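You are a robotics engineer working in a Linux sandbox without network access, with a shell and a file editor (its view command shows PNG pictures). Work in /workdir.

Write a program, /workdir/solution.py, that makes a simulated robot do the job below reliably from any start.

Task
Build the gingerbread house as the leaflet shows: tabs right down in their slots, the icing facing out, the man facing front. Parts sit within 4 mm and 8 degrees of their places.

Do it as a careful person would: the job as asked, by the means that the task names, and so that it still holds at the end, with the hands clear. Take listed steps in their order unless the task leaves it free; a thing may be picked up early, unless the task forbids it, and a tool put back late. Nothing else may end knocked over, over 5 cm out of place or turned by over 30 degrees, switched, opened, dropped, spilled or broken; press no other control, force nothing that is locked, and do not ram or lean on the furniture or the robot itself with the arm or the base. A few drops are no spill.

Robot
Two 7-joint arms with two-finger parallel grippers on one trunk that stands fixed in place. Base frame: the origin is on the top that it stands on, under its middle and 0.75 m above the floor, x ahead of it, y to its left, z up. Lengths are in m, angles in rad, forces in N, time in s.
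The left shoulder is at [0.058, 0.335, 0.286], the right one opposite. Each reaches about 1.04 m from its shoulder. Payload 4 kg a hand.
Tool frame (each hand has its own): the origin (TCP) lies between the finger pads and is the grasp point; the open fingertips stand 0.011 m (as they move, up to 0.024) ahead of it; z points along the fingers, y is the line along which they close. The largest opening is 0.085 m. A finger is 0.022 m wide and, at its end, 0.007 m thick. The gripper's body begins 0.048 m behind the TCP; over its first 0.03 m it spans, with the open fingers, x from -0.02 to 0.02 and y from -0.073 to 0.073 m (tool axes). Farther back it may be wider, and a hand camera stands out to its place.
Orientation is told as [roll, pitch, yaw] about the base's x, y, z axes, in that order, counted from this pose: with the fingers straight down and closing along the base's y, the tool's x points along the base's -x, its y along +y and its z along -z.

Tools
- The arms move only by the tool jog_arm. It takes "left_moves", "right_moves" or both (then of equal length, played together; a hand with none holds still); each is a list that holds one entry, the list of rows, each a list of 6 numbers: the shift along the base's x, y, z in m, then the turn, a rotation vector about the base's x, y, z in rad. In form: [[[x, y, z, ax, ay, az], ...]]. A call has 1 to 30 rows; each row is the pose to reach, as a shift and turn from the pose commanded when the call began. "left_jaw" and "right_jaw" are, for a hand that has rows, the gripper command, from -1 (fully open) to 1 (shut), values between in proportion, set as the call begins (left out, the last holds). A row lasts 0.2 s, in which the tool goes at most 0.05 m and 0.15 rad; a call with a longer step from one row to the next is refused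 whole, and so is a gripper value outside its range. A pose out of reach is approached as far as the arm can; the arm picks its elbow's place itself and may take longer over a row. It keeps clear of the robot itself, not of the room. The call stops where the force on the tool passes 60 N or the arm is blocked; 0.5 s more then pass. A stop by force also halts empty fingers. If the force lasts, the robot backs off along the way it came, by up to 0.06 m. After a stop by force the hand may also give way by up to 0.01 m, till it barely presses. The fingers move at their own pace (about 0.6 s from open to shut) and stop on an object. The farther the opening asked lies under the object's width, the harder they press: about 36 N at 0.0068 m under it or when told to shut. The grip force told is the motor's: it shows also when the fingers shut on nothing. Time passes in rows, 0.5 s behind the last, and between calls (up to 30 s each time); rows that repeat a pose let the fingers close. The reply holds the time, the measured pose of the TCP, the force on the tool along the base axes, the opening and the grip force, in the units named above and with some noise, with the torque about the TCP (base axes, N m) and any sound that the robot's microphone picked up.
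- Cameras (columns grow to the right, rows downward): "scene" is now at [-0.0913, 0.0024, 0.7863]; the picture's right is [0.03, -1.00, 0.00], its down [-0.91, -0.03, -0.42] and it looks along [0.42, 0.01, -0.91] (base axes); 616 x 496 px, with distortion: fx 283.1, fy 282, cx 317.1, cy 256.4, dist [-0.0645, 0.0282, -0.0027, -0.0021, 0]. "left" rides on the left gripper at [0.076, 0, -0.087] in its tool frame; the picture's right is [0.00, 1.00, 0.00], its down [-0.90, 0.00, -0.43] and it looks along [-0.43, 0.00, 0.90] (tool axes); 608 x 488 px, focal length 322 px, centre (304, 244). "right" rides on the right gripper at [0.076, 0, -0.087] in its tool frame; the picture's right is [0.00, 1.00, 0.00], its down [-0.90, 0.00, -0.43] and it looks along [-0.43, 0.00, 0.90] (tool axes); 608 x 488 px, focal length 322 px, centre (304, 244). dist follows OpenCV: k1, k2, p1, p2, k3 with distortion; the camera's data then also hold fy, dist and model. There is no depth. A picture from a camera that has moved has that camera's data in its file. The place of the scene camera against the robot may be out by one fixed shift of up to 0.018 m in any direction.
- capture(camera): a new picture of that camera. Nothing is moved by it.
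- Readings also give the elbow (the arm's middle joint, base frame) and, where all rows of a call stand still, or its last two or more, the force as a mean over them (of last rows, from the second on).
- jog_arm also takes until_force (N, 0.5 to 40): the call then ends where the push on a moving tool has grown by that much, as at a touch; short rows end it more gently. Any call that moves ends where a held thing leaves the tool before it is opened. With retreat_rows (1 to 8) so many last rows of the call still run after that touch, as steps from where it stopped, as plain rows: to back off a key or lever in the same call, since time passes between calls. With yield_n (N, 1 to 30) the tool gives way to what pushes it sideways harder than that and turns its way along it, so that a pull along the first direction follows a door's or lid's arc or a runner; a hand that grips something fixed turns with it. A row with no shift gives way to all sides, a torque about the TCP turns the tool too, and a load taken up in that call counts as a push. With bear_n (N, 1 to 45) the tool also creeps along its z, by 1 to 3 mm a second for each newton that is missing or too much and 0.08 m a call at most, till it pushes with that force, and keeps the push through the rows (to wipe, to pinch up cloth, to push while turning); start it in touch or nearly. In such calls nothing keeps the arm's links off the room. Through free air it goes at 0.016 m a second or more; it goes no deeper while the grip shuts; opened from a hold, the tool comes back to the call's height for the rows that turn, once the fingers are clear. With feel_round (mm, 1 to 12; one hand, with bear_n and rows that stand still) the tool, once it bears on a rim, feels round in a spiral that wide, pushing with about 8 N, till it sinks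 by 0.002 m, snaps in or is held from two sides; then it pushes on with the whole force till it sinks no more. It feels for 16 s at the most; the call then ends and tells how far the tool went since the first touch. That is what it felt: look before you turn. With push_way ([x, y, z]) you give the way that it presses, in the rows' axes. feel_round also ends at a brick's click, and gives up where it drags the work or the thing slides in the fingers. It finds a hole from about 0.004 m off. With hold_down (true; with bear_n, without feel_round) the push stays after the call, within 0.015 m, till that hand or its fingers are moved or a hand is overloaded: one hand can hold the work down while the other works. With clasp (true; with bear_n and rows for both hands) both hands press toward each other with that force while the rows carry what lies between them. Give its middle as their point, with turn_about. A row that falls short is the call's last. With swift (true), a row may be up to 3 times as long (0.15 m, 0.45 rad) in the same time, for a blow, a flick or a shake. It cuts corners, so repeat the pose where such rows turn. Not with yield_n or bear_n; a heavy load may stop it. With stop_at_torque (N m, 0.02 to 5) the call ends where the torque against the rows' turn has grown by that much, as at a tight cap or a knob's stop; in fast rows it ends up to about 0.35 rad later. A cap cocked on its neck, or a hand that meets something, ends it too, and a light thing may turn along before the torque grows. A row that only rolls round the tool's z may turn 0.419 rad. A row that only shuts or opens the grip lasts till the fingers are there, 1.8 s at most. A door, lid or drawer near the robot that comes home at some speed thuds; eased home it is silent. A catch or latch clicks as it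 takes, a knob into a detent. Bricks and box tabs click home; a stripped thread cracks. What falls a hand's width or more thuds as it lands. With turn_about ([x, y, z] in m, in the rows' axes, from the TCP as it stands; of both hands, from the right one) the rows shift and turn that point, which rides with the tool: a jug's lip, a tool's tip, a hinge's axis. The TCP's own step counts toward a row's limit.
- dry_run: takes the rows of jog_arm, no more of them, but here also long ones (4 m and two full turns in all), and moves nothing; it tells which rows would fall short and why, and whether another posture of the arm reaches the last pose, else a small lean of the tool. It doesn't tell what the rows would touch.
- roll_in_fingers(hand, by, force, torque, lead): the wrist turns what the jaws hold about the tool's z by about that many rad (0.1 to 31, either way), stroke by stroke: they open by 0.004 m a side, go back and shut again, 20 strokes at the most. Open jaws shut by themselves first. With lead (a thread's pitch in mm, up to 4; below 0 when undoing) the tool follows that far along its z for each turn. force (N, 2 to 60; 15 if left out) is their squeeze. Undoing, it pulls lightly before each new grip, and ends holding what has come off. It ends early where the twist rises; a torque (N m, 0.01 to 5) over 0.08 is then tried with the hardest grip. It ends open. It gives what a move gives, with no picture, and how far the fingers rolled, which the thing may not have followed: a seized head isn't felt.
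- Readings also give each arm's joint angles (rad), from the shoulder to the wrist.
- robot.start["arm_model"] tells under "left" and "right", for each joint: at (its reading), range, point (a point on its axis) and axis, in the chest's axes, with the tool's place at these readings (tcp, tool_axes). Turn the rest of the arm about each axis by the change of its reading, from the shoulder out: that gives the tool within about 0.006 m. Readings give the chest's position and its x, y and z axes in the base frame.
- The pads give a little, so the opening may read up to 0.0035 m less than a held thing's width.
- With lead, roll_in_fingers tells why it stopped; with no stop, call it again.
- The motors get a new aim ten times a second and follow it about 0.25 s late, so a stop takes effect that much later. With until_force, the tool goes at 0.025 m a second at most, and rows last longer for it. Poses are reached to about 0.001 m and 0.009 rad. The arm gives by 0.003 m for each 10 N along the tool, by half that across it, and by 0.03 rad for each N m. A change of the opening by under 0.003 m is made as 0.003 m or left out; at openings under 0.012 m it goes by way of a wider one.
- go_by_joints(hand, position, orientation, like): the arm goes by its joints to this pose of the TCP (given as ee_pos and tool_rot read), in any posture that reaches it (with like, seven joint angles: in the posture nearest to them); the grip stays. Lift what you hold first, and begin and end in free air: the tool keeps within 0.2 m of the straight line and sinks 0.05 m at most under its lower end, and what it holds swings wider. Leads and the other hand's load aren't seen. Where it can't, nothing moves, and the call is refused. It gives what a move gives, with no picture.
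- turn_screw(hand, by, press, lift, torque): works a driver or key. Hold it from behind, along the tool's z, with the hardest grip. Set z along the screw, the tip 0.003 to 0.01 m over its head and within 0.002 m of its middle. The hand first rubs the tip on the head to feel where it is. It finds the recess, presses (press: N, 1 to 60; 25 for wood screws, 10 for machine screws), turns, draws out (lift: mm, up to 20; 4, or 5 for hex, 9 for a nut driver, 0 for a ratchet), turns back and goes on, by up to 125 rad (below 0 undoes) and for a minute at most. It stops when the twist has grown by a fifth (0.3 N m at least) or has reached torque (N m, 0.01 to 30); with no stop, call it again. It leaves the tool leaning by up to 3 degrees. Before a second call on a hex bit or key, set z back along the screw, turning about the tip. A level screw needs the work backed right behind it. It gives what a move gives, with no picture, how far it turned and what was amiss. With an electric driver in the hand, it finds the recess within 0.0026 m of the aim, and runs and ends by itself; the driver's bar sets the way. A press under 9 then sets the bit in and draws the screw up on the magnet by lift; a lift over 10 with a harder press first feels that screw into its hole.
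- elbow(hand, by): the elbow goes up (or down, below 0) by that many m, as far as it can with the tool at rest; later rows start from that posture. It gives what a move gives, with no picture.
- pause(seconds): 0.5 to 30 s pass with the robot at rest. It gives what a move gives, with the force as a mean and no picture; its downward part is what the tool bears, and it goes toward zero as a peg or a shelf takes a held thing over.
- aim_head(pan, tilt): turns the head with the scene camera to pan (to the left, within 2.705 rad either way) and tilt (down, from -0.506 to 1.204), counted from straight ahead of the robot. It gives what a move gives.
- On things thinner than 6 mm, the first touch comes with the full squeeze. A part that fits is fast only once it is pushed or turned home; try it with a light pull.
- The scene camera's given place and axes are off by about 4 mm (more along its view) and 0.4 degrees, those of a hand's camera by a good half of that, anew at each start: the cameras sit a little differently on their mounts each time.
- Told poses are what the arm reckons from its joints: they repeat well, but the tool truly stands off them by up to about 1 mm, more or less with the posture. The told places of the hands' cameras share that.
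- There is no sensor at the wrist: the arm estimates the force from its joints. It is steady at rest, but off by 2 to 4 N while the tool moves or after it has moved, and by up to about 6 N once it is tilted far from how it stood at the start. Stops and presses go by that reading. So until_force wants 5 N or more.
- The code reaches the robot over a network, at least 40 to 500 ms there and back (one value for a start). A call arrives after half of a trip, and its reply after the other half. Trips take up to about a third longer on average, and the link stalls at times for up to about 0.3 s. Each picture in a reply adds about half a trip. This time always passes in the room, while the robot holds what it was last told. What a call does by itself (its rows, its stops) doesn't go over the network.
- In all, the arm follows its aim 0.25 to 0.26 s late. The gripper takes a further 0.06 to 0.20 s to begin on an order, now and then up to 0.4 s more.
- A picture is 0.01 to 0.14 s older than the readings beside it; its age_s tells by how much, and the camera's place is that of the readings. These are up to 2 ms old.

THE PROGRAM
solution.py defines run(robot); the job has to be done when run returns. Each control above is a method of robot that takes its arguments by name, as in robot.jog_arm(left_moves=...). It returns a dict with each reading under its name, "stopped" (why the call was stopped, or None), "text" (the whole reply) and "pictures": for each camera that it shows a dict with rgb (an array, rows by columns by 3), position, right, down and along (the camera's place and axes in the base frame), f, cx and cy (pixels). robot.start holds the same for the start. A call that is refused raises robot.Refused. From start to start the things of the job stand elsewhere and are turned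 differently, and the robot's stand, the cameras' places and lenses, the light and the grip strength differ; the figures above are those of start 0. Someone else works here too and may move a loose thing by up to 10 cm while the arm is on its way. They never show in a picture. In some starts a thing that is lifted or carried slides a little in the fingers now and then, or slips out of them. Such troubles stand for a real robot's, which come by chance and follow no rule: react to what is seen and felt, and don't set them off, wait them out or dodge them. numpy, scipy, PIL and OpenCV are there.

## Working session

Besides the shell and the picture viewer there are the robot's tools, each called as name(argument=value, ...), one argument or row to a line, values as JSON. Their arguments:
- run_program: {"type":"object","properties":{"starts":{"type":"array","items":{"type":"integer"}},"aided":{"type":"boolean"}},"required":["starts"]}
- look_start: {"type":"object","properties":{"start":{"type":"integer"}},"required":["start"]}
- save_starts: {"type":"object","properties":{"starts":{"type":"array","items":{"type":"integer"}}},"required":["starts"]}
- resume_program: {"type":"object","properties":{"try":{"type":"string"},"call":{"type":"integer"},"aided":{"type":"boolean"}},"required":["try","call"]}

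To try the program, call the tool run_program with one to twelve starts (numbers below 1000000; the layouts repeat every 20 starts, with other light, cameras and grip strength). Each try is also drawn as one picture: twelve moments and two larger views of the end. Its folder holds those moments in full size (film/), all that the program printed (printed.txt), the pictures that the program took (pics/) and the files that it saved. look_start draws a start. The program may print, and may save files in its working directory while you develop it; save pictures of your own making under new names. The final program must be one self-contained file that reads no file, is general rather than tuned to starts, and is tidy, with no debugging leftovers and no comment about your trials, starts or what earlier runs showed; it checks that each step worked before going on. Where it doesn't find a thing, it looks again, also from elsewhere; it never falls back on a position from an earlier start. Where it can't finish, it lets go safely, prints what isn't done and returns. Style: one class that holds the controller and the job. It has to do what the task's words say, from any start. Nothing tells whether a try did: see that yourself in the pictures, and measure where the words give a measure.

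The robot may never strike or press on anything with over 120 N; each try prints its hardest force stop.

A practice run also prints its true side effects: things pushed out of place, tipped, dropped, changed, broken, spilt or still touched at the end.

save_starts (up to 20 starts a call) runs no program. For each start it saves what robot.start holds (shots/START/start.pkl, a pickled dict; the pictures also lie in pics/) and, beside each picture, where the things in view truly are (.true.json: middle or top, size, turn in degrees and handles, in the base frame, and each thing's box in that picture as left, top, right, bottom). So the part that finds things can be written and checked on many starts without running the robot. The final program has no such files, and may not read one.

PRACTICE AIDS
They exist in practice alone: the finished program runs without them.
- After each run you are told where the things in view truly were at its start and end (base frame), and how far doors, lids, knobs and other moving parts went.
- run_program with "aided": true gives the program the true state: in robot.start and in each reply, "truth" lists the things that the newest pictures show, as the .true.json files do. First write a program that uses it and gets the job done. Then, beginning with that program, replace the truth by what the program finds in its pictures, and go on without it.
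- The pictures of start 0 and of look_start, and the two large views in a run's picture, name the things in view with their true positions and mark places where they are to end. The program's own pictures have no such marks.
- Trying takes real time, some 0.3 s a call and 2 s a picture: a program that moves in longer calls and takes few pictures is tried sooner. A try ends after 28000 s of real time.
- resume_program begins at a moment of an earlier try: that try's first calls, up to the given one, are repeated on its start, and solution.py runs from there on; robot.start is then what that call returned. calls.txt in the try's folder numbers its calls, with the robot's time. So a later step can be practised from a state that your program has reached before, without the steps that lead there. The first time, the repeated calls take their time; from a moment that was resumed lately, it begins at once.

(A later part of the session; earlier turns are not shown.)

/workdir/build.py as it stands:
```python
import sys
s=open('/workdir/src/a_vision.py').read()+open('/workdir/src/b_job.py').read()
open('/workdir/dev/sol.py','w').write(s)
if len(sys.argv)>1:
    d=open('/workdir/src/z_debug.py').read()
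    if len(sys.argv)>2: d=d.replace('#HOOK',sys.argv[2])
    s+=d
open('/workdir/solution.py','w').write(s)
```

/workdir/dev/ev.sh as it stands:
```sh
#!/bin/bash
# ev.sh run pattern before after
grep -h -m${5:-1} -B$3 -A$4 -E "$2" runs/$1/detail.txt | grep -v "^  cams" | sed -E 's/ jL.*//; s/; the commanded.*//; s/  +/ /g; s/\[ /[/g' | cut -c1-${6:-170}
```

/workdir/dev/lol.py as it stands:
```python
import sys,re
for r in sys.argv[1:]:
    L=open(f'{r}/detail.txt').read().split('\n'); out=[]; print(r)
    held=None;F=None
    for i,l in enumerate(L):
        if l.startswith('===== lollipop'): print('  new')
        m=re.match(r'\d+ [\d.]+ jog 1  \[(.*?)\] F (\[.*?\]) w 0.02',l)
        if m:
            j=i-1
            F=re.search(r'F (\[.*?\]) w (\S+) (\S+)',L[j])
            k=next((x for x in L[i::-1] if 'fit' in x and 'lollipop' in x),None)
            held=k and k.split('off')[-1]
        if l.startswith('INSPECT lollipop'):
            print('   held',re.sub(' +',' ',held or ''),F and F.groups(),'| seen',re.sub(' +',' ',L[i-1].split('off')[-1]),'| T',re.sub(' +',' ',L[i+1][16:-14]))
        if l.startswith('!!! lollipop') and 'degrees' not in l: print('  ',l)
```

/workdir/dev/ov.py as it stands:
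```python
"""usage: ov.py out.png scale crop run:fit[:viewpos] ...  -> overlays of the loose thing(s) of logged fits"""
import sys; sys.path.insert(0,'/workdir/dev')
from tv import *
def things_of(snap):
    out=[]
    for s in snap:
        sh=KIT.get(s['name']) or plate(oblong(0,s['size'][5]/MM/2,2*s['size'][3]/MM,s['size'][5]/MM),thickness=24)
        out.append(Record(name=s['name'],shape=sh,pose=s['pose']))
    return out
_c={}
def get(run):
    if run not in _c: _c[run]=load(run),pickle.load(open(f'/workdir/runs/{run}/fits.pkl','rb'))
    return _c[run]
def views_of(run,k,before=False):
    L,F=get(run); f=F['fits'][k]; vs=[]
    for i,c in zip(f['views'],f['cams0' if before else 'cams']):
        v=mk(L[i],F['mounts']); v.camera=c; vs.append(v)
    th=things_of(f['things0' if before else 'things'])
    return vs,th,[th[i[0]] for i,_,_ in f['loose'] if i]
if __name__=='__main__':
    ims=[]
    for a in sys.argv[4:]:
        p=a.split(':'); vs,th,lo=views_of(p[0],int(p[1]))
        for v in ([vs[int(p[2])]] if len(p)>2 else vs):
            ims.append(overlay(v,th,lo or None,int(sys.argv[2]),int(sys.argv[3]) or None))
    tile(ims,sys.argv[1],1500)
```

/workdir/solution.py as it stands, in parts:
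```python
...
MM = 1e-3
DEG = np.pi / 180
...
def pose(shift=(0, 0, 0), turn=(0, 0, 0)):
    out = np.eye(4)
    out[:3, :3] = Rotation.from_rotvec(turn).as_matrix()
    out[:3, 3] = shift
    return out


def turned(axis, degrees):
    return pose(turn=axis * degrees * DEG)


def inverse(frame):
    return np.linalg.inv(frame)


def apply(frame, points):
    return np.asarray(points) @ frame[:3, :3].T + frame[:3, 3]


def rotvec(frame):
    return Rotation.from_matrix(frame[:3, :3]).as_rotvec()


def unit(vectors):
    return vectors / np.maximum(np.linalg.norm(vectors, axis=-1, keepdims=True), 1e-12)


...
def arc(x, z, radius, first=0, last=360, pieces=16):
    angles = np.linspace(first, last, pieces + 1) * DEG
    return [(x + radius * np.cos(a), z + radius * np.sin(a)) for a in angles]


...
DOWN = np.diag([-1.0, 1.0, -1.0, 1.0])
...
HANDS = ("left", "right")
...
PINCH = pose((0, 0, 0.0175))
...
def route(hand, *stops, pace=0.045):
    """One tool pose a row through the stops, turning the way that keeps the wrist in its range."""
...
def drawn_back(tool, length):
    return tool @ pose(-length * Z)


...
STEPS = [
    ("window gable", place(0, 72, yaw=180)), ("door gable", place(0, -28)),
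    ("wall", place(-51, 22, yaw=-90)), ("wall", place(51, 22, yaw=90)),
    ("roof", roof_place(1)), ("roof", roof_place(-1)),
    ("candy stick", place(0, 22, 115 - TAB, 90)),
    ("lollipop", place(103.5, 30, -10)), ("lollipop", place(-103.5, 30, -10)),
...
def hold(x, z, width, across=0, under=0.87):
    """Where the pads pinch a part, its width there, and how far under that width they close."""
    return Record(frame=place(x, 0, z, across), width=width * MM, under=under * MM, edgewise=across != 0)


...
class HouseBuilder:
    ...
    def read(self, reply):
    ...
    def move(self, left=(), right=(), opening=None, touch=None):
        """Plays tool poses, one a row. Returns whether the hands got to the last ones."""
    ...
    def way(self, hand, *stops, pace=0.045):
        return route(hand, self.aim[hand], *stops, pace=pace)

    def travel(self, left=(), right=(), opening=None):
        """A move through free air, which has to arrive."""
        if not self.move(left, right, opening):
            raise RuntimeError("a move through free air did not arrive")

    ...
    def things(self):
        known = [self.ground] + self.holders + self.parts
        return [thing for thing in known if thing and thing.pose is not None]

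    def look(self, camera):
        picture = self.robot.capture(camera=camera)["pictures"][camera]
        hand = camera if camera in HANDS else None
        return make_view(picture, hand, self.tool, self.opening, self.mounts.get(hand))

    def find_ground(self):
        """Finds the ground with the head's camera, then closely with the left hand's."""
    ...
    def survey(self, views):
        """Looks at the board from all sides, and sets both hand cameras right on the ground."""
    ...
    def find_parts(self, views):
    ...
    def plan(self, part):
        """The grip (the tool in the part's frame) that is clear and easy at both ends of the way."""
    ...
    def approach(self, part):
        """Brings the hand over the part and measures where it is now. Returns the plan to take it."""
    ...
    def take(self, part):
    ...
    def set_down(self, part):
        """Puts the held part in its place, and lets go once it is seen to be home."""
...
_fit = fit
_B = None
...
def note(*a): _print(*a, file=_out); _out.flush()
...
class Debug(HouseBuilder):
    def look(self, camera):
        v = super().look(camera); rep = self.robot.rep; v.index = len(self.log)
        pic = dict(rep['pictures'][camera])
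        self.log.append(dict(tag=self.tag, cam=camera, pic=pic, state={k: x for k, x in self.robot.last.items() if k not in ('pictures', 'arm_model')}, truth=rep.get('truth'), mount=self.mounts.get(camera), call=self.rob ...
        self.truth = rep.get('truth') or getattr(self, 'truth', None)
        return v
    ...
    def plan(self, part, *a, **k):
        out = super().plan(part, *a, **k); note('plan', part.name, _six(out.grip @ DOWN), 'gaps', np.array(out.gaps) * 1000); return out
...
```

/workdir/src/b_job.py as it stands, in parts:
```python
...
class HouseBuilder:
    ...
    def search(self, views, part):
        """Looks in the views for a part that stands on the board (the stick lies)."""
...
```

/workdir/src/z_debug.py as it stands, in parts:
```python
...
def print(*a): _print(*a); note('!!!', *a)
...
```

```bash
cd /workdir && cat > dev/hook3.py <<'E'
def exp():
    B = _B; B.robot.limit = 1500; B.find_parts(B.survey(B.find_ground()))
    rng = np.random.default_rng(int(B.site[0, 3] * 1e7))
    P = lambda n: sorted([p for p in B.parts if p.name == n], key=lambda p: np.linalg.norm(p.pose[:3, 3] - B.site[:3, 3]))
    G = dict(STEPS[::-1]); still = lambda n, o=None: B.move([B.aim['left']] * n, opening=o)
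    def cycle(tag, frm, ask):
        still(1, frm * MM); still(2, ask * MM); a = (B.opening['left'] * 1000, B.squeeze)
        B.read(B.robot.pause(seconds=1)); note('EXPG', tag, frm, ask, '%.1f/%.1f' % a, '%.1f/%.1f' % (B.opening['left'] * 1000, B.squeeze)); return B.squeeze
    for frm in (18, 12):
        for ask in (7.5, 7.3, 7.1, 7.0, 6.9, 6.7, 6.4, 6.1, 5.7): cycle('air', frm, ask)
    for p, pairs in ((P('wall')[0], [(18, 7.13), (12, 7.13), (12, 7.13), (18, 7.13), (12, 6.98), (12, 6.98), (18, 6.98), (12, 6.98), (12, 6.9), (12, 6.98)]),
                     (P('wall')[1], [(12, 7.3), (12, 6.98), (10.5, 6.98), (10.5, 7.13), (12, 6.98), (12, 7.05), (12, 7.05), (12, 6.85)]),
                     (P('door gable')[0], [(18, 5.7), (18, 5.7), (18, 6.0), (12, 5.7), (12, 6.0), (18, 5.4)]),
                     (P('window gable')[0], [(30, 5.7), (30, 6.2), (30, 7.0), (30, 6.5)])):
        p.goal = G[p.name]; plan = B.approach(p); t = plan.start @ plan.grip; p.goal = None
        B.move(B.way('left', drawn_back(t, .028), pace=.02) + route('left', drawn_back(t, .028), t, pace=.005), touch=6)
        for frm, ask in pairs:
            if cycle(p.name, frm, ask) > 14: break
        still(1, .018); B.travel(B.way('left', drawn_back(t, .06), pace=.015))
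    p = P('lollipop')[0]; p.goal = G['lollipop']; B.take(p); B.set_down(p); end = p.end
    grip = p.hold.frame @ DOWN @ inverse(PINCH)
    grip = min((grip, turned(Z, 180) @ grip), key=lambda g: np.linalg.norm(rotvec(inverse(end @ g) @ B.aim['left'])))
    home = end @ grip; head = np.array([0, 0, .0598]); piv = end @ pose((0, 0, .0045))
    def lean():
        views = [B.look(h) for h in HANDS]
        gs = [piv @ pose(turn=np.array([x, y, 0]) * DEG) @ inverse(piv) @ end for x, y in [(0, 0)] + arc(0, 0, 5.5, pieces=8)[1:]]
        best = None
        for g in gs:
            p.pose = g; _fit([Record(**vars(v)) for v in views], B.things(), [(p, piv, np.array([.3 * MM, .3 * MM, MM, 3 * DEG, 3 * DEG, 4 * DEG]))], [B.ground], reach=5)
            if best is None or p.hits > best[0]: best = p.hits, p.pose
        p.pose = best[1]; t = [t for t in B.truth if t['name'] == 'lollipop' and np.linalg.norm(np.array(t['centre'][:2]) - end[:2, 3]) < .03]
        return (apply(inverse(end) @ p.pose, head) - head) * (1, 1, 0), t and (t[0]['tilt'], t[0]['yaw'])
    at = lambda d, h=0: end @ pose(np.array(d) + h * Z) @ grip
    def down(d, o): B.travel(B.way('left', at(d, .03), pace=.02) + route('left', at(d, .03), at(d), pace=.008), opening=o)
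    def up(d): B.travel(B.way('left', at(d, .025), pace=.008) + route('left', at(d, .025), at(0 * Z, .06), pace=.02))
    d, t = lean()
    for k in range(24):
        if np.linalg.norm(d) < .003:
            a = rng.uniform(0, 7); e = np.array([np.cos(a), np.sin(a), 0]) * .004
            down(d, .024); still(2, .0093); B.travel(B.way('left', at(e), pace=.002)); still(1, .024); up(e); d, t = lean()
            if np.linalg.norm(d) < .003: continue
        how = 'ACBAC'[k % 5] if k < 99 else 'A'; sq = 0
        if how in 'AB':
            down(d, .024); still(2, .0093); sq = B.squeeze; B.travel(B.way('left', home, pace=.0015) + [home] * 2)
            if how == 'A': still(6, .0128)
            still(1, .024); up(0 * Z)
        else:
            n = np.sign(d[1]) * Y if abs(d[1]) > .7 * abs(d[0]) else np.sign(d[0]) * X; e = unit(d) * .0005
            if n[1]: off, free, o = -n * (.0123 - .005), n * .0073, .024; how += 'y'
            else: off, free, o = n * .025, n * .005, .002; how += 'x'
            B.travel(B.way('left', at(d + off + free, .03), pace=.02), opening=o); down(d + off + free, o)
            B.travel(B.way('left', at(d + off + .001 * n), pace=.002) + route('left', at(d + off + .001 * n), at(e + off), pace=.001) + [at(e + off)] * 3 + route('left', at(e + off), at(e + off + free), pace=.002))
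            up(e + off + free); still(1, .024)
        B.read(B.robot.pause(seconds=2)); was = d; d, t = lean(); later = ''
        if np.linalg.norm(d) < .003: B.read(B.robot.pause(seconds=10)); d2, later = lean(); later = (d2[:2] * 1000, later); d1, d = d, d2
        else: d1 = d
        note('EXPL', how, was[:2] * 1000, 'sq', sq, '->', d1[:2] * 1000, t, *later)
        if not t: break
_B.build = exp
E
python3 build.py debug "$(sed '2,$s/^/    /' dev/hook3.py)" && python3 -c "import ast;ast.parse(open('solution.py').read())"
```

```text
(no output)
```

run_program(
  starts=[101,106,112,116],
  aided=true,
)

```text
start 101: the program ran to its end; ended at 601 s after 399 calls; force stops 0; side effects: none; picture: runs/015_start101/film.png
truly, at the start (base frame, m): door gable middle [0.263, -0.143, 0.076], turned 45.0 degrees; window gable middle [0.173, -0.053, 0.076], turned 45.0 degrees; gingerbread wall middle [0.581, 0.204, 0.043], turned 45.0 degrees; gingerbread wall middle [0.507, 0.278, 0.043], turned 45.0 degrees; gingerbread fir middle [0.315, -0.251, 0.054], turned 45.0 degrees; gingerbread fir middle [0.704, 0.152, 0.054], turned 45.0 degrees; gingerbread man middle [0.376, -0.192, 0.05], turned 45.0 degrees; gingerbread roof middle [0.121, -0.197, 0.05], turned 135.0 degrees; gingerbread roof middle [0.646, 0.328, 0.05], turned -45.0 degrees; candy stick middle [0.714, 0.1, 0.02], turned -124.0 degrees; lollipop middle [0.643, 0.092, 0.049], turned 45.0 degrees; lollipop middle [0.76, 0.209, 0.049], turned 45.0 degrees; gingerbread ground middle [0.407, 0.053, 0.019], turned 45.0 degrees; gingerbread leaflet middle [0.23, 0.237, 0.133], turned 45.0 degrees; gingerbread work board middle [0.435, 0.032, 0.013], turned 45.0 degrees
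truly, at the end (base frame, m): door gable middle [0.263, -0.143, 0.076], turned 45.0 degrees; window gable middle [0.173, -0.053, 0.076], turned 45.0 degrees; gingerbread wall middle [0.581, 0.204, 0.043], turned 45.0 degrees; gingerbread wall middle [0.506, 0.278, 0.043], turned 45.0 degrees; gingerbread fir middle [0.315, -0.251, 0.054], turned 45.0 degrees; gingerbread fir middle [0.704, 0.152, 0.054], turned 45.0 degrees; gingerbread man middle [0.376, -0.192, 0.05], turned 45.0 degrees; gingerbread roof middle [0.121, -0.197, 0.05], turned 135.0 degrees; gingerbread roof middle [0.646, 0.328, 0.05], turned -45.0 degrees; candy stick middle [0.714, 0.1, 0.02], turned -124.0 degrees; lollipop middle [0.458, 0.147, 0.052], turned 45.0 degrees; gingerbread ground middle [0.407, 0.053, 0.019], turned 45.0 degrees; gingerbread work board middle [0.435, 0.032, 0.013], turned 45.0 degrees; gingerbread leaflet middle [0.23, 0.237, 0.133], turned 45.0 degrees
truly, parts that move: spinner lid turns from 0 (shut) to 100 (open) degrees: -0 at the start, -0 to -0 on the way, -0 at the end; spinner basket turns from 0 (shut) to 360 (open) degrees: -0 at the start, -0 to -0 on the way, -0 at the end; coffee mill crank turns from 0 (shut) to 360 (open) degrees: -0 at the start, -0 to -0 on the way, -0 at the end
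calls 399 t 600.6 site [407.54  53.41  26.33   0.04  -0.02  44.94]

start 106: the program ran to its end; ended at 682 s after 392 calls; force stops 0; side effects: none; picture: runs/015_start106/film.png
truly, at the start (base frame, m): door gable middle [0.263, -0.143, 0.076], turned 45.0 degrees; window gable middle [0.173, -0.053, 0.076], turned 45.0 degrees; gingerbread wall middle [0.581, 0.204, 0.043], turned 45.0 degrees; gingerbread wall middle [0.507, 0.278, 0.043], turned 45.0 degrees; gingerbread fir middle [0.315, -0.251, 0.054], turned 45.0 degrees; gingerbread fir middle [0.704, 0.152, 0.054], turned 45.0 degrees; gingerbread man middle [0.376, -0.192, 0.05], turned 45.0 degrees; gingerbread roof middle [0.121, -0.197, 0.05], turned 135.0 degrees; gingerbread roof middle [0.646, 0.328, 0.05], turned -45.0 degrees; candy stick middle [0.542, -0.097, 0.02], turned 52.0 degrees; lollipop middle [0.643, 0.092, 0.049], turned 45.0 degrees; lollipop middle [0.76, 0.209, 0.049], turned 45.0 degrees; gingerbread ground middle [0.407, 0.053, 0.019], turned 45.0 degrees; gingerbread leaflet middle [0.23, 0.237, 0.133], turned 45.0 degrees; gingerbread work board middle [0.435, 0.032, 0.013], turned 45.0 degrees
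truly, at the end (base frame, m): door gable middle [0.263, -0.143, 0.076], turned 45.0 degrees; window gable middle [0.173, -0.053, 0.076], turned 45.0 degrees; gingerbread wall middle [0.581, 0.204, 0.043], turned 45.0 degrees; gingerbread wall middle [0.506, 0.278, 0.043], turned 45.0 degrees; gingerbread fir middle [0.315, -0.251, 0.054], turned 45.0 degrees; gingerbread fir middle [0.704, 0.152, 0.054], turned 45.0 degrees; gingerbread man middle [0.376, -0.192, 0.05], turned 45.0 degrees; gingerbread roof middle [0.121, -0.197, 0.05], turned 135.0 degrees; gingerbread roof middle [0.646, 0.328, 0.05], turned -45.0 degrees; candy stick middle [0.542, -0.097, 0.02], turned 52.0 degrees; lollipop middle [0.458, 0.145, 0.052], turned 45.0 degrees; gingerbread ground middle [0.408, 0.053, 0.019], turned 45.0 degrees; gingerbread work board middle [0.435, 0.032, 0.013], turned 45.0 degrees; gingerbread leaflet middle [0.23, 0.237, 0.133], turned 45.0 degrees
truly, parts that move: spinner lid turns from 0 (shut) to 100 (open) degrees: -0 at the start, -0 to -0 on the way, -0 at the end; spinner basket turns from 0 (shut) to 360 (open) degrees: -0 at the start, -0 to -0 on the way, -0 at the end; coffee mill crank turns from 0 (shut) to 360 (open) degrees: -0 at the start, -0 to -0 on the way, -0 at the end
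calls 392 t 681.3 site [407.06  53.05  26.04   0.09   0.01  44.94]

start 112: the program ran to its end; ended at 773 s after 449 calls; force stops 0; side effects: none; picture: runs/015_start112/film.png
truly, at the start (base frame, m): door gable middle [0.263, -0.143, 0.076], turned 45.0 degrees; window gable middle [0.173, -0.053, 0.076], turned 45.0 degrees; gingerbread wall middle [0.581, 0.204, 0.043], turned 45.0 degrees; gingerbread wall middle [0.507, 0.278, 0.043], turned 45.0 degrees; gingerbread fir middle [0.315, -0.251, 0.054], turned 45.0 degrees; gingerbread fir middle [0.704, 0.152, 0.054], turned 45.0 degrees; gingerbread man middle [0.376, -0.192, 0.05], turned 45.0 degrees; gingerbread roof middle [0.121, -0.197, 0.05], turned 135.0 degrees; gingerbread roof middle [0.646, 0.328, 0.05], turned -45.0 degrees; candy stick middle [0.524, -0.057, 0.02], turned 45.0 degrees; lollipop middle [0.643, 0.092, 0.049], turned 45.0 degrees; lollipop middle [0.76, 0.209, 0.049], turned 45.0 degrees; gingerbread ground middle [0.407, 0.053, 0.019], turned 45.0 degrees; gingerbread leaflet middle [0.227, 0.232, 0.133], turned 45.0 degrees; gingerbread work board middle [0.435, 0.032, 0.013], turned 45.0 degrees
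truly, at the end (base frame, m): door gable middle [0.263, -0.143, 0.076], turned 45.0 degrees; window gable middle [0.173, -0.053, 0.076], turned 45.0 degrees; gingerbread wall middle [0.581, 0.204, 0.043], turned 45.0 degrees; gingerbread wall middle [0.507, 0.278, 0.043], turned 45.0 degrees; gingerbread fir middle [0.315, -0.251, 0.054], turned 45.0 degrees; gingerbread fir middle [0.704, 0.152, 0.054], turned 45.0 degrees; gingerbread man middle [0.376, -0.192, 0.05], turned 45.0 degrees; gingerbread roof middle [0.121, -0.197, 0.05], turned 135.0 degrees; gingerbread roof middle [0.646, 0.328, 0.05], turned -45.0 degrees; candy stick middle [0.524, -0.057, 0.02], turned 45.0 degrees; lollipop middle [0.456, 0.149, 0.052], turned 45.0 degrees; gingerbread ground middle [0.405, 0.056, 0.019], turned 46.0 degrees; gingerbread work board middle [0.435, 0.032, 0.013], turned 45.0 degrees; gingerbread leaflet middle [0.227, 0.232, 0.133], turned 45.0 degrees
truly, parts that move: spinner lid turns from 0 (shut) to 100 (open) degrees: -0 at the start, -0 to -0 on the way, -0 at the end; spinner basket turns from 0 (shut) to 360 (open) degrees: -0 at the start, -0 to -0 on the way, -0 at the end; coffee mill crank turns from 0 (shut) to 360 (open) degrees: -0 at the start, -0 to -0 on the way, -0 at the end
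calls 449 t 772.0 site [406.64  52.68  26.73  -0.02   0.05  45.03]

start 116: the program ran to its end; ended at 426 s after 243 calls; force stops 0; side effects: none; picture: runs/015_start116/film.png
truly, at the start (base frame, m): door gable middle [0.263, -0.143, 0.076], turned 45.0 degrees; window gable middle [0.173, -0.053, 0.076], turned 45.0 degrees; gingerbread wall middle [0.581, 0.204, 0.043], turned 45.0 degrees; gingerbread wall middle [0.507, 0.278, 0.043], turned 45.0 degrees; gingerbread fir middle [0.315, -0.251, 0.054], turned 45.0 degrees; gingerbread fir middle [0.704, 0.152, 0.054], turned 45.0 degrees; gingerbread man middle [0.376, -0.192, 0.05], turned 45.0 degrees; gingerbread roof middle [0.121, -0.197, 0.05], turned 135.0 degrees; gingerbread roof middle [0.646, 0.328, 0.05], turned -45.0 degrees; candy stick middle [0.516, -0.113, 0.02], turned 10.0 degrees; lollipop middle [0.643, 0.092, 0.049], turned 45.0 degrees; lollipop middle [0.76, 0.209, 0.049], turned 45.0 degrees; gingerbread ground middle [0.407, 0.053, 0.019], turned 45.0 degrees; gingerbread leaflet middle [0.225, 0.234, 0.133], turned 45.0 degrees; gingerbread work board middle [0.435, 0.032, 0.013], turned 45.0 degrees
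truly, at the end (base frame, m): door gable middle [0.263, -0.142, 0.076], turned 45.0 degrees; window gable middle [0.173, -0.053, 0.076], turned 45.0 degrees; gingerbread wall middle [0.581, 0.204, 0.043], turned 45.0 degrees; gingerbread wall middle [0.506, 0.278, 0.043], turned 45.0 degrees; gingerbread fir middle [0.315, -0.251, 0.054], turned 45.0 degrees; gingerbread fir middle [0.704, 0.152, 0.054], turned 45.0 degrees; gingerbread man middle [0.376, -0.192, 0.05], turned 45.0 degrees; gingerbread roof middle [0.121, -0.197, 0.05], turned 135.0 degrees; gingerbread roof middle [0.646, 0.328, 0.05], turned -45.0 degrees; candy stick middle [0.516, -0.113, 0.02], turned 10.0 degrees; lollipop middle [0.457, 0.145, 0.052], turned 45.0 degrees; gingerbread ground middle [0.407, 0.054, 0.019], turned 45.0 degrees; gingerbread work board middle [0.435, 0.032, 0.013], turned 45.0 degrees; gingerbread leaflet middle [0.225, 0.234, 0.133], turned 45.0 degrees
truly, parts that move: spinner lid turns from 0 (shut) to 100 (open) degrees: -0 at the start, -0 to -0 on the way, -0 at the end; spinner basket turns from 0 (shut) to 360 (open) degrees: -0 at the start, -0 to -0 on the way, -0 at the end; coffee mill crank turns from 0 (shut) to 360 (open) degrees: -0 at the start, -0 to -0 on the way, -0 at the end
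 home, pace=.0015) + [home] * 2)
                                                    ~~~~~~~~^^^^^^^^^^^^^^^^^^^^^^^^^^^^^^^^^^^^^^^^^^^^^^
  File "solution.py", line 640, in travel
    raise RuntimeError("a move through free air did not arrive")
RuntimeError: a move through free air did not arrive

calls 243 t 425.5 site [406.48  52.71  27.     0.03   0.1   44.95]
```

```bash
cd /workdir; for r in runs/015_*; do echo "== $r"; grep -h EXPG $r/detail.txt | awk '{k=$2" "; n=NF; if(k!=p){printf "\n%s: ",k}; p=k; a=$(n-1); b=$n; split(b,y,"/"); printf "%s>%s=%s ", $(n-3),$(n-2),(k=="air "? y[1] : b)}'; echo; done; for r in runs/015_*; do echo "== $r"; grep -h EXPL $r/detail.txt | sed -E 's/EXPL //; s/  +/ /g; s/\[ /[/g; s/([0-9]\.[0-9])[0-9]/\1/g; s/, 45.0\)/)/g'; done
```

```text
== runs/015_start101

air : 18>7.5=7.2 18>7.3=6.8 18>7.1=7.5 18>7.0=7.2 18>6.9=6.4 18>6.7=6.8 18>6.4=5.6 18>6.1=5.2 18>5.7=4.8 12>7.5=7.5 12>7.3=7.5 12>7.1=7.5 12>7.0=6.8 12>6.9=6.0 12>6.7=6.0 12>6.4=6.0 12>6.1=6.0 12>5.7=6.0 
wall : 18>7.13=8.1/0.3 12>7.13=8.1/0.1 12>7.13=7.5/5.1 18>7.13=8.1/2.6 12>6.98=8.1/2.1 12>6.98=8.1/1.2 18>6.98=8.1/1.4 12>6.98=6.8/24.4 12>7.3=8.1/0.4 12>6.98=7.5/5.2 10.5>6.98=8.1/1.9 10.5>7.13=8.1/0.0 12>6.98=7.5/4.1 12>7.05=8.1/2.9 12>7.05=8.1/1.7 12>6.85=8.1/1.3 
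door : 18>5.7=7.5/6.9 18>5.7=7.5/10.1 18>6.0=6.4/27.6 
window : 30>5.7=7.5/6.4 30>6.2=6.8/28.5 
== runs/015_start106

air : 18>7.5=7.5 18>7.3=7.5 18>7.1=6.7 18>7.0=6.1 18>6.9=6.1 18>6.7=6.4 18>6.4=6.4 18>6.1=5.2 18>5.7=6.4 12>7.5=7.2 12>7.3=6.4 12>7.1=6.7 12>7.0=8.1 12>6.9=7.5 12>6.7=7.5 12>6.4=7.2 12>6.1=6.1 12>5.7=6.4 
wall : 18>7.13=8.1/3.8 12>7.13=8.1/1.6 12>7.13=8.1/0.8 18>7.13=8.1/0.9 12>6.98=7.2/21.6 12>7.3=8.1/2.4 12>6.98=8.1/0.6 10.5>6.98=7.5/22.0 
door : 18>5.7=7.5/7.2 18>5.7=7.5/8.7 18>6.0=7.5/24.8 
window : 30>5.7=7.5/6.4 30>6.2=7.2/24.6 
== runs/015_start112

air : 18>7.5=7.1 18>7.3=6.9 18>7.1=7.1 18>7.0=6.9 18>6.9=7.6 18>6.7=5.5 18>6.4=5.5 18>6.1=6.9 18>5.7=6.0 12>7.5=8.0 12>7.3=8.5 12>7.1=6.4 12>7.0=7.1 12>6.9=6.4 12>6.7=7.1 12>6.4=6.4 12>6.1=6.9 12>5.7=5.5 
wall : 18>7.13=8.0/1.7 12>7.13=8.0/1.4 12>7.13=8.0/0.7 18>7.13=8.0/0.3 12>6.98=7.6/5.0 12>6.98=7.6/3.0 18>6.98=8.0/1.9 12>6.98=8.0/1.2 12>6.9=7.1/24.8 12>7.3=8.0/0.1 12>6.98=7.6/4.0 10.5>6.98=8.0/2.3 10.5>7.13=8.0/0.4 12>6.98=7.6/5.7 12>7.05=7.6/3.5 12>7.05=8.0/2.5 12>6.85=8.0/0.9 
door : 18>5.7=7.6/6.6 18>5.7=7.6/9.3 18>6.0=6.4/26.7 
window : 30>5.7=6.0/26.2 
== runs/015_start116

air : 18>7.5=6.8 18>7.3=7.6 18>7.1=6.8 18>7.0=6.1 18>6.9=6.1 18>6.7=6.1 18>6.4=6.5 18>6.1=6.8 18>5.7=5.1 12>7.5=6.8 12>7.3=7.6 12>7.1=7.2 12>7.0=6.8 12>6.9=7.6 12>6.7=6.8 12>6.4=6.1 12>6.1=6.1 12>5.7=6.1 
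wall : 18>7.13=7.6/3.2 12>7.13=8.0/0.9 12>7.13=8.0/0.6 18>7.13=8.0/0.0 12>6.98=7.6/3.1 12>6.98=8.0/0.9 18>6.98=7.6/14.4 12>7.3=8.0/1.0 12>6.98=7.6/3.9 10.5>6.98=8.0/1.9 10.5>7.13=8.0/0.8 12>6.98=7.6/14.2 
door : 18>5.7=7.6/4.3 18>5.7=7.6/5.4 18>6.0=7.6/4.7 12>5.7=7.6/5.4 12>6.0=7.6/5.2 18>5.4=7.6/4.8 
window : 30>5.7=7.6/5.1 30>6.2=7.6/15.9 
== runs/015_start101
A [1.1 5.4] sq 4.8 -> [-0.8 -5.0] (6)
Cy [-0.8 -5.0] sq 0 -> [0.4 -4.9] (6)
B [0.4 -4.9] sq 5.1 -> [0.6 -5.0] (6)
A [0.6 -5.0] sq 4.5 -> [4.1 -1.4] (5)
Cx [4.1 -1.4] sq 0 -> [0.6 -5.2] (6)
A [0.6 -5.2] sq 10.5 -> [1.0 4.9] (6)
Cy [1.0 4.9] sq 0 -> [1.5 4.0] (5)
B [1.5 4.0] sq 14.5 -> [3.9 0.2] (5)
A [3.9 0.2] sq 2.0 -> [-0.9 -4.9] (6)
Cy [-0.9 -4.9] sq 0 -> [-0.1 -4.9] (6)
A [-0.1 -4.9] sq 10.9 -> [1.3 4.8] (6)
Cy [1.3 4.8] sq 0 -> [3.8 2.4] (5)
B [3.8 2.4] sq 14.3 -> [4.0 -1.5] (5)
A [4.0 -1.5] sq 3.0 -> [-1.1 -1.5] (2) [-1.1 -1.5] (2)
Cx [4.1 -2.5] sq 0 -> [1.8 -4.8] (6, 43.0)
A [1.8 -4.8] sq 5.2 -> [4.2 -1.4] (5)
Cx [4.2 -1.4] sq 0 -> [3.5 -3.4] (6)
B [3.5 -3.4] sq 1.0 -> [-5.0 1.4] (5)
A [-5.0 1.4] sq 2.0 -> [-1.3 -0.3] (1) [-1.3 -0.3] (1)
Cy [0.9 -5.8] sq 0 -> [4.1 0.3] (5)
A [4.1 0.3] sq 0.6 -> [4.3 0.0] (5)
Cx [4.3 0.0] sq 0 -> [3.7 -0.3 ] (5)
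B [3.7 -0.3 ] sq 0.6 -> [4.3 2.7 ] (6)
A [4.3 2.7 ] sq 1.8 -> [-1.0 0.7] (0) [-0.9 0.6] (0)
== runs/015_start106
A [4.2 -2.2] sq 1.8 -> [4.2 1. ] (5)
Cx [4.2 1. ] sq 0 -> [0.9 5.3] (6)
B [0.9 5.3] sq 11.2 -> [0.9 -5.3 ] (6)
A [0.9 -5.3 ] sq 0.4 -> [3.4 2.0] (5)
Cx [3.4 2.0] sq 0 -> [0.0 6.2] (8, 44.0)
A [0.0 6.2] sq 4.2 -> [-5.0 2.6] (6, 44.0)
Cx [-5.0 2.6] sq 0 -> [-1.0 7.1] (8)
B [-1.0 7.1] sq 9.2 -> [-0.6 -6.5] (8, 46.0)
A [-0.6 -6.5] sq 5.2 -> [-4.6 4.6 ] (7)
Cy [-4.6 4.6 ] sq 0 -> [-5.3 -0.8] (5)
A [-5.3 -0.8] sq 1.8 -> [4.2 -1.9] (6, 44.0)
Cx [4.2 -1.9] sq 0 -> [-1.1 -7.0] (8)
B [-1.1 -7.0] sq 9.4 -> [-1.9 6.0] (8)
A [-1.9 6.0] sq 5.3 -> [-1.0 -0.1] (1) [-1.0 -0.1] (1)
Cy [0.4 7.1] sq 0 -> [0.6 6.5] (8)
A [0.6 6.5] sq 4.3 -> [-0.9 1.8] (2) [-0.8 1.6] (2)
Cy [1.5 6.5] sq 0 -> [4.1 0.1] (5)
B [4.1 0.1] sq 0.1 -> [4.1 0.2] (5)
A [4.1 0.2] sq 0.1 -> [4.2 -0.0] (5)
Cx [4.2 -0.0] sq 0 -> [-1.8 -2.2] (2) [-1.9 -1.1] (2)
A [-2.4 3.2] sq 0.0 -> [-5.3 -1.5] (5)
Cx [-5.3 -1.5] sq 0 -> [-1.1 -7.1] (8)
B [-1.1 -7.1] sq 4.7 -> [0.0 0.7] (0) [0. 0.0] (0)
A [-5.2 -3.9] sq 0.0 -> [-5.2 0.1] (5)
== runs/015_start112
A [4.0 -2.0] sq 4.2 -> [-1.8 -0.5] (1) [-1.7 -0.5] (1)
Cx [-5.4 -0.5] sq 0 -> [-0.1 -5.4] (6)
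B [-0.1 -5.4] sq 5.2 -> [-1.8 4.7] (6, 44.0)
A [-1.8 4.7] sq 3.8 -> [-0.6 -4.7] (5)
Cy [-0.6 -4.7] sq 0 -> [-0.5 0.2] (0) [-0.5 0.2] (0)
A [-5.1 -2.7] sq 2.2 -> [1.6 1.8] (3) [1.6 1.8] (3)
Cx [4.2 -2.4] sq 0 -> [-0.0 -5.6] (6, 44.0)
B [-0.0 -5.6] sq 4.2 -> [3.9 -3.0] (6)
A [3.9 -3.0] sq 2.1 -> [4.3 1.6] (6)
Cx [4.3 1.6] sq 0 -> [-0.0 5.1] (6)
A [-0.0 5.1] sq 5.0 -> [2.1 1.2] (3) [2.0 1.2] (3)
Cy [-2.3 5.3] sq 0 -> [-5.3 0.1] (5)
B [-5.3 0.1] sq 0.1 -> [-5.3 -0.3] (5)
A [-5.3 -0.3] sq 0.1 -> [-5.4 -0.4] (5)
Cx [-5.4 -0.4] sq 0 -> [-1.3 -2.5 ] (3) [-1.3 -2.5] (3)
A [-5.3 -0.4] sq 2.2 -> [0.8 -1.3 ] (2) [0.8 -1.3] (2)
Cx [4.0 -1.6 ] sq 0 -> [0.3 -5.4] (6)
B [0.3 -5.4] sq 4.5 -> [4.2 -2.3] (6)
A [4.2 -2.3] sq 2.4 -> [-0.6 -0.1] (0) [-0.6 -0.1] (0)
Cx [3.7 0.9] sq 0 -> [-0.4 9.4] (10)
A [-0.4 9.4] sq 3.9 -> [-0.5 -8.4] (10)
Cy [-0.5 -8.4] sq 0 -> [-0.2 -8.3] (10)
B [-0.2 -8.3] sq 8.2 -> [-0.6 7.9] (10, 44.0)
A [-0.6 7.9] sq 10.4 -> [-2.3 1.8] (4) [-2.3 1.8] (4)
== runs/015_start116
A [-2.5 1.6] sq 1.0 -> [3.5 3.1] (5)
Cy [3.5 3.1] sq 0 -> [4.2 -1.5] (5)
B [4.2 -1.5] sq 0.8 -> [-0.1 0.0] (1) [-0.2 0.0] (1)
A [3.4 3.2] sq 1.4 -> [4.1 -2.0] (6, 44.0)
Cx [4.1 -2.0] sq 0 -> [-0.0 -5.6] (6)
A [-0.0 -5.6] sq 3.1 -> [4.1 -1.0] (5)
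Cx [4.1 -1.0] sq 0 -> [0.4 -5.4] (6)
```

```bash
cd /workdir
cat > dev/slides.py <<'E'
import sys,re,numpy as np
for r in sys.argv[1:]:
    L=open(f'{r}/detail.txt').read().split('\n'); out=[]
    for i,l in enumerate(L):
        if l.startswith('GRIP'):
            F=[x for x in L[i:i+14] if x.startswith('  fit') and 'ground' not in x][:4]
            if not F: continue
            h=[int(re.search(r'm [\d.]+/(\d+)',x)[1]) for x in F]; k=0 if max(h)<1.1*h[0] else int(np.argmax(h))
            last=lambda x:np.array(re.findall(r'\[([^\]]*)\]',x)[-1].split(),float)
            mv=np.array(re.search(r'moved \[([^\]]*)\]',F[0])[1].split(),float); d=last(F[k])-last(F[0])+mv
            out.append('%s%s'%(l.split()[1][:2],'-' if max(h)<25 else '(%.0f,%.0f,%.0f°)'%(d[0],d[2],d[4]) if max(abs(d[0]),abs(d[2]),abs(d[4]))>2.5 else ''))
    print(r[5:],' '.join(out))
E
python3 dev/slides.py runs/012_* runs/014_*; dev/ev.sh 014_start110 '!!!.lollipop: it is not' 9 0;  dev/ev.sh 014_start101 '!!!.lollipop: a move' 3 0; dev/ev.sh 014_start114 '!!!.man: a move' 2 0
```

```text
012_start111 wi do wa wa ro ro ca lo lo lo lo lo
012_start113 wi do wa
012_start115 wi do wa wa ro ro ca(1,-5,2°) lo lo lo lo lo(3,1,-2°)
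012_start117 wi do wa wa ro ro ca(-0,-3,-0°) lo lo lo lo lo
012_start118 wi do wa wa ro ro ca lo lo
012_start120 wi do wa wa ro(12,6,-12°)
014_start101 wi do wa wa ro ro ca lo lo lo lo lo lo ma fi fi
014_start106 wi(-0,-3,-1°) do do wa wa ro ro ca lo lo lo lo ma fi fi
014_start110 wi do wa wa ro ro ca lo lo(3,1,-2°) lo lo lo
014_start112 wi do wa wa- wa(4,3,15°) wa ro ro ca lo lo lo ma(-0,-4,0°)
014_start114 wi(1,-6,-1°) do wa wa ro ro ca lo lo lo lo ma(-0,-7,-0°)
014_start116 wi do(0,-3,-0°) wa- wa wa ro- ro(12,-2,2°)
014_start119 wi do wa wa ro ro ca lo lo lo lo lo ma fi fi
014_start127 wi do wa wa-
221 332.2 jog 6 U [104.3 29.9 68.7] F [0.0, 0.0, -0.7] w 0.01 0.6 stopped in row 6 (left hand): the force on the tool changed by as much as was asked; the c
 rows -8 907 1338
224 334.1 jog 3 [103.6 29.3 90.8] F [1.1, 0.2, -2.4] w 0.008 0.0 
225 337.2 jog 9 [104.1 28.4 85.8] F [0.4, -0.3, 3.4] w 0.008 0.3 
 fit 171 [104, 105] lollipop m 0.11/16 moved [1.4 0.02 -0.03 0.01 -0.74 0. ] off [1.65 -1.81 20.74 -0.35 -0.66 -0.07]
 fit 172 [104, 105] lollipop m 0.14/22 moved [1.87 -0.04 -0.8 0. 0.02 -0.01] off [2.12 -1.87 19.97 -0.35 0.09 -0.09]
 fit 173 [104, 105] lollipop m 0.16/32 moved [-0.4 0.14 0.23 0.03 -0.8 0.02] off [15.67 -1.85 6.16 -0.34 -12.73 0.04]
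 fit 174 [104, 105] lollipop m 0.21/39 moved [-0.18 -0.07 -3.4 -0.02 -1.87 0.01] off [16.64 -2.09 2.66 -0.39 -13.8 0.03]
!!! lollipop: it is not in the hand
186 297.6 jog 2 [104.7 23.6 66.2] F [-1.5, 1.6, 1.6] w 0.0104 3.7 
GRIP lollipop 1 {'left': 0.0104, 'right': 0.0852} 3.7
187 298.8 jog 3 [104.5 22.6 86. ] F [0.4, 0.6, -1.5] w 0.0096 2.1 stopped in row 3 (left hand): the held thing left the tool
!!! lollipop: a move through free air did not arrive
plan man [-0. -10.29 55.16 28.19 -28.19 86.76] gaps [11.87 17.1 ]
236 455.0 jog 29 [33.8 133.8 169.7] F [0.4, -2.1, -0.9] w 0.0541 0.1 left hand out of reach, approached as far as the arm can: row 26 (row 26: joint 4 at its end (1 is at
!!! man: a move through free air did not arrive
```

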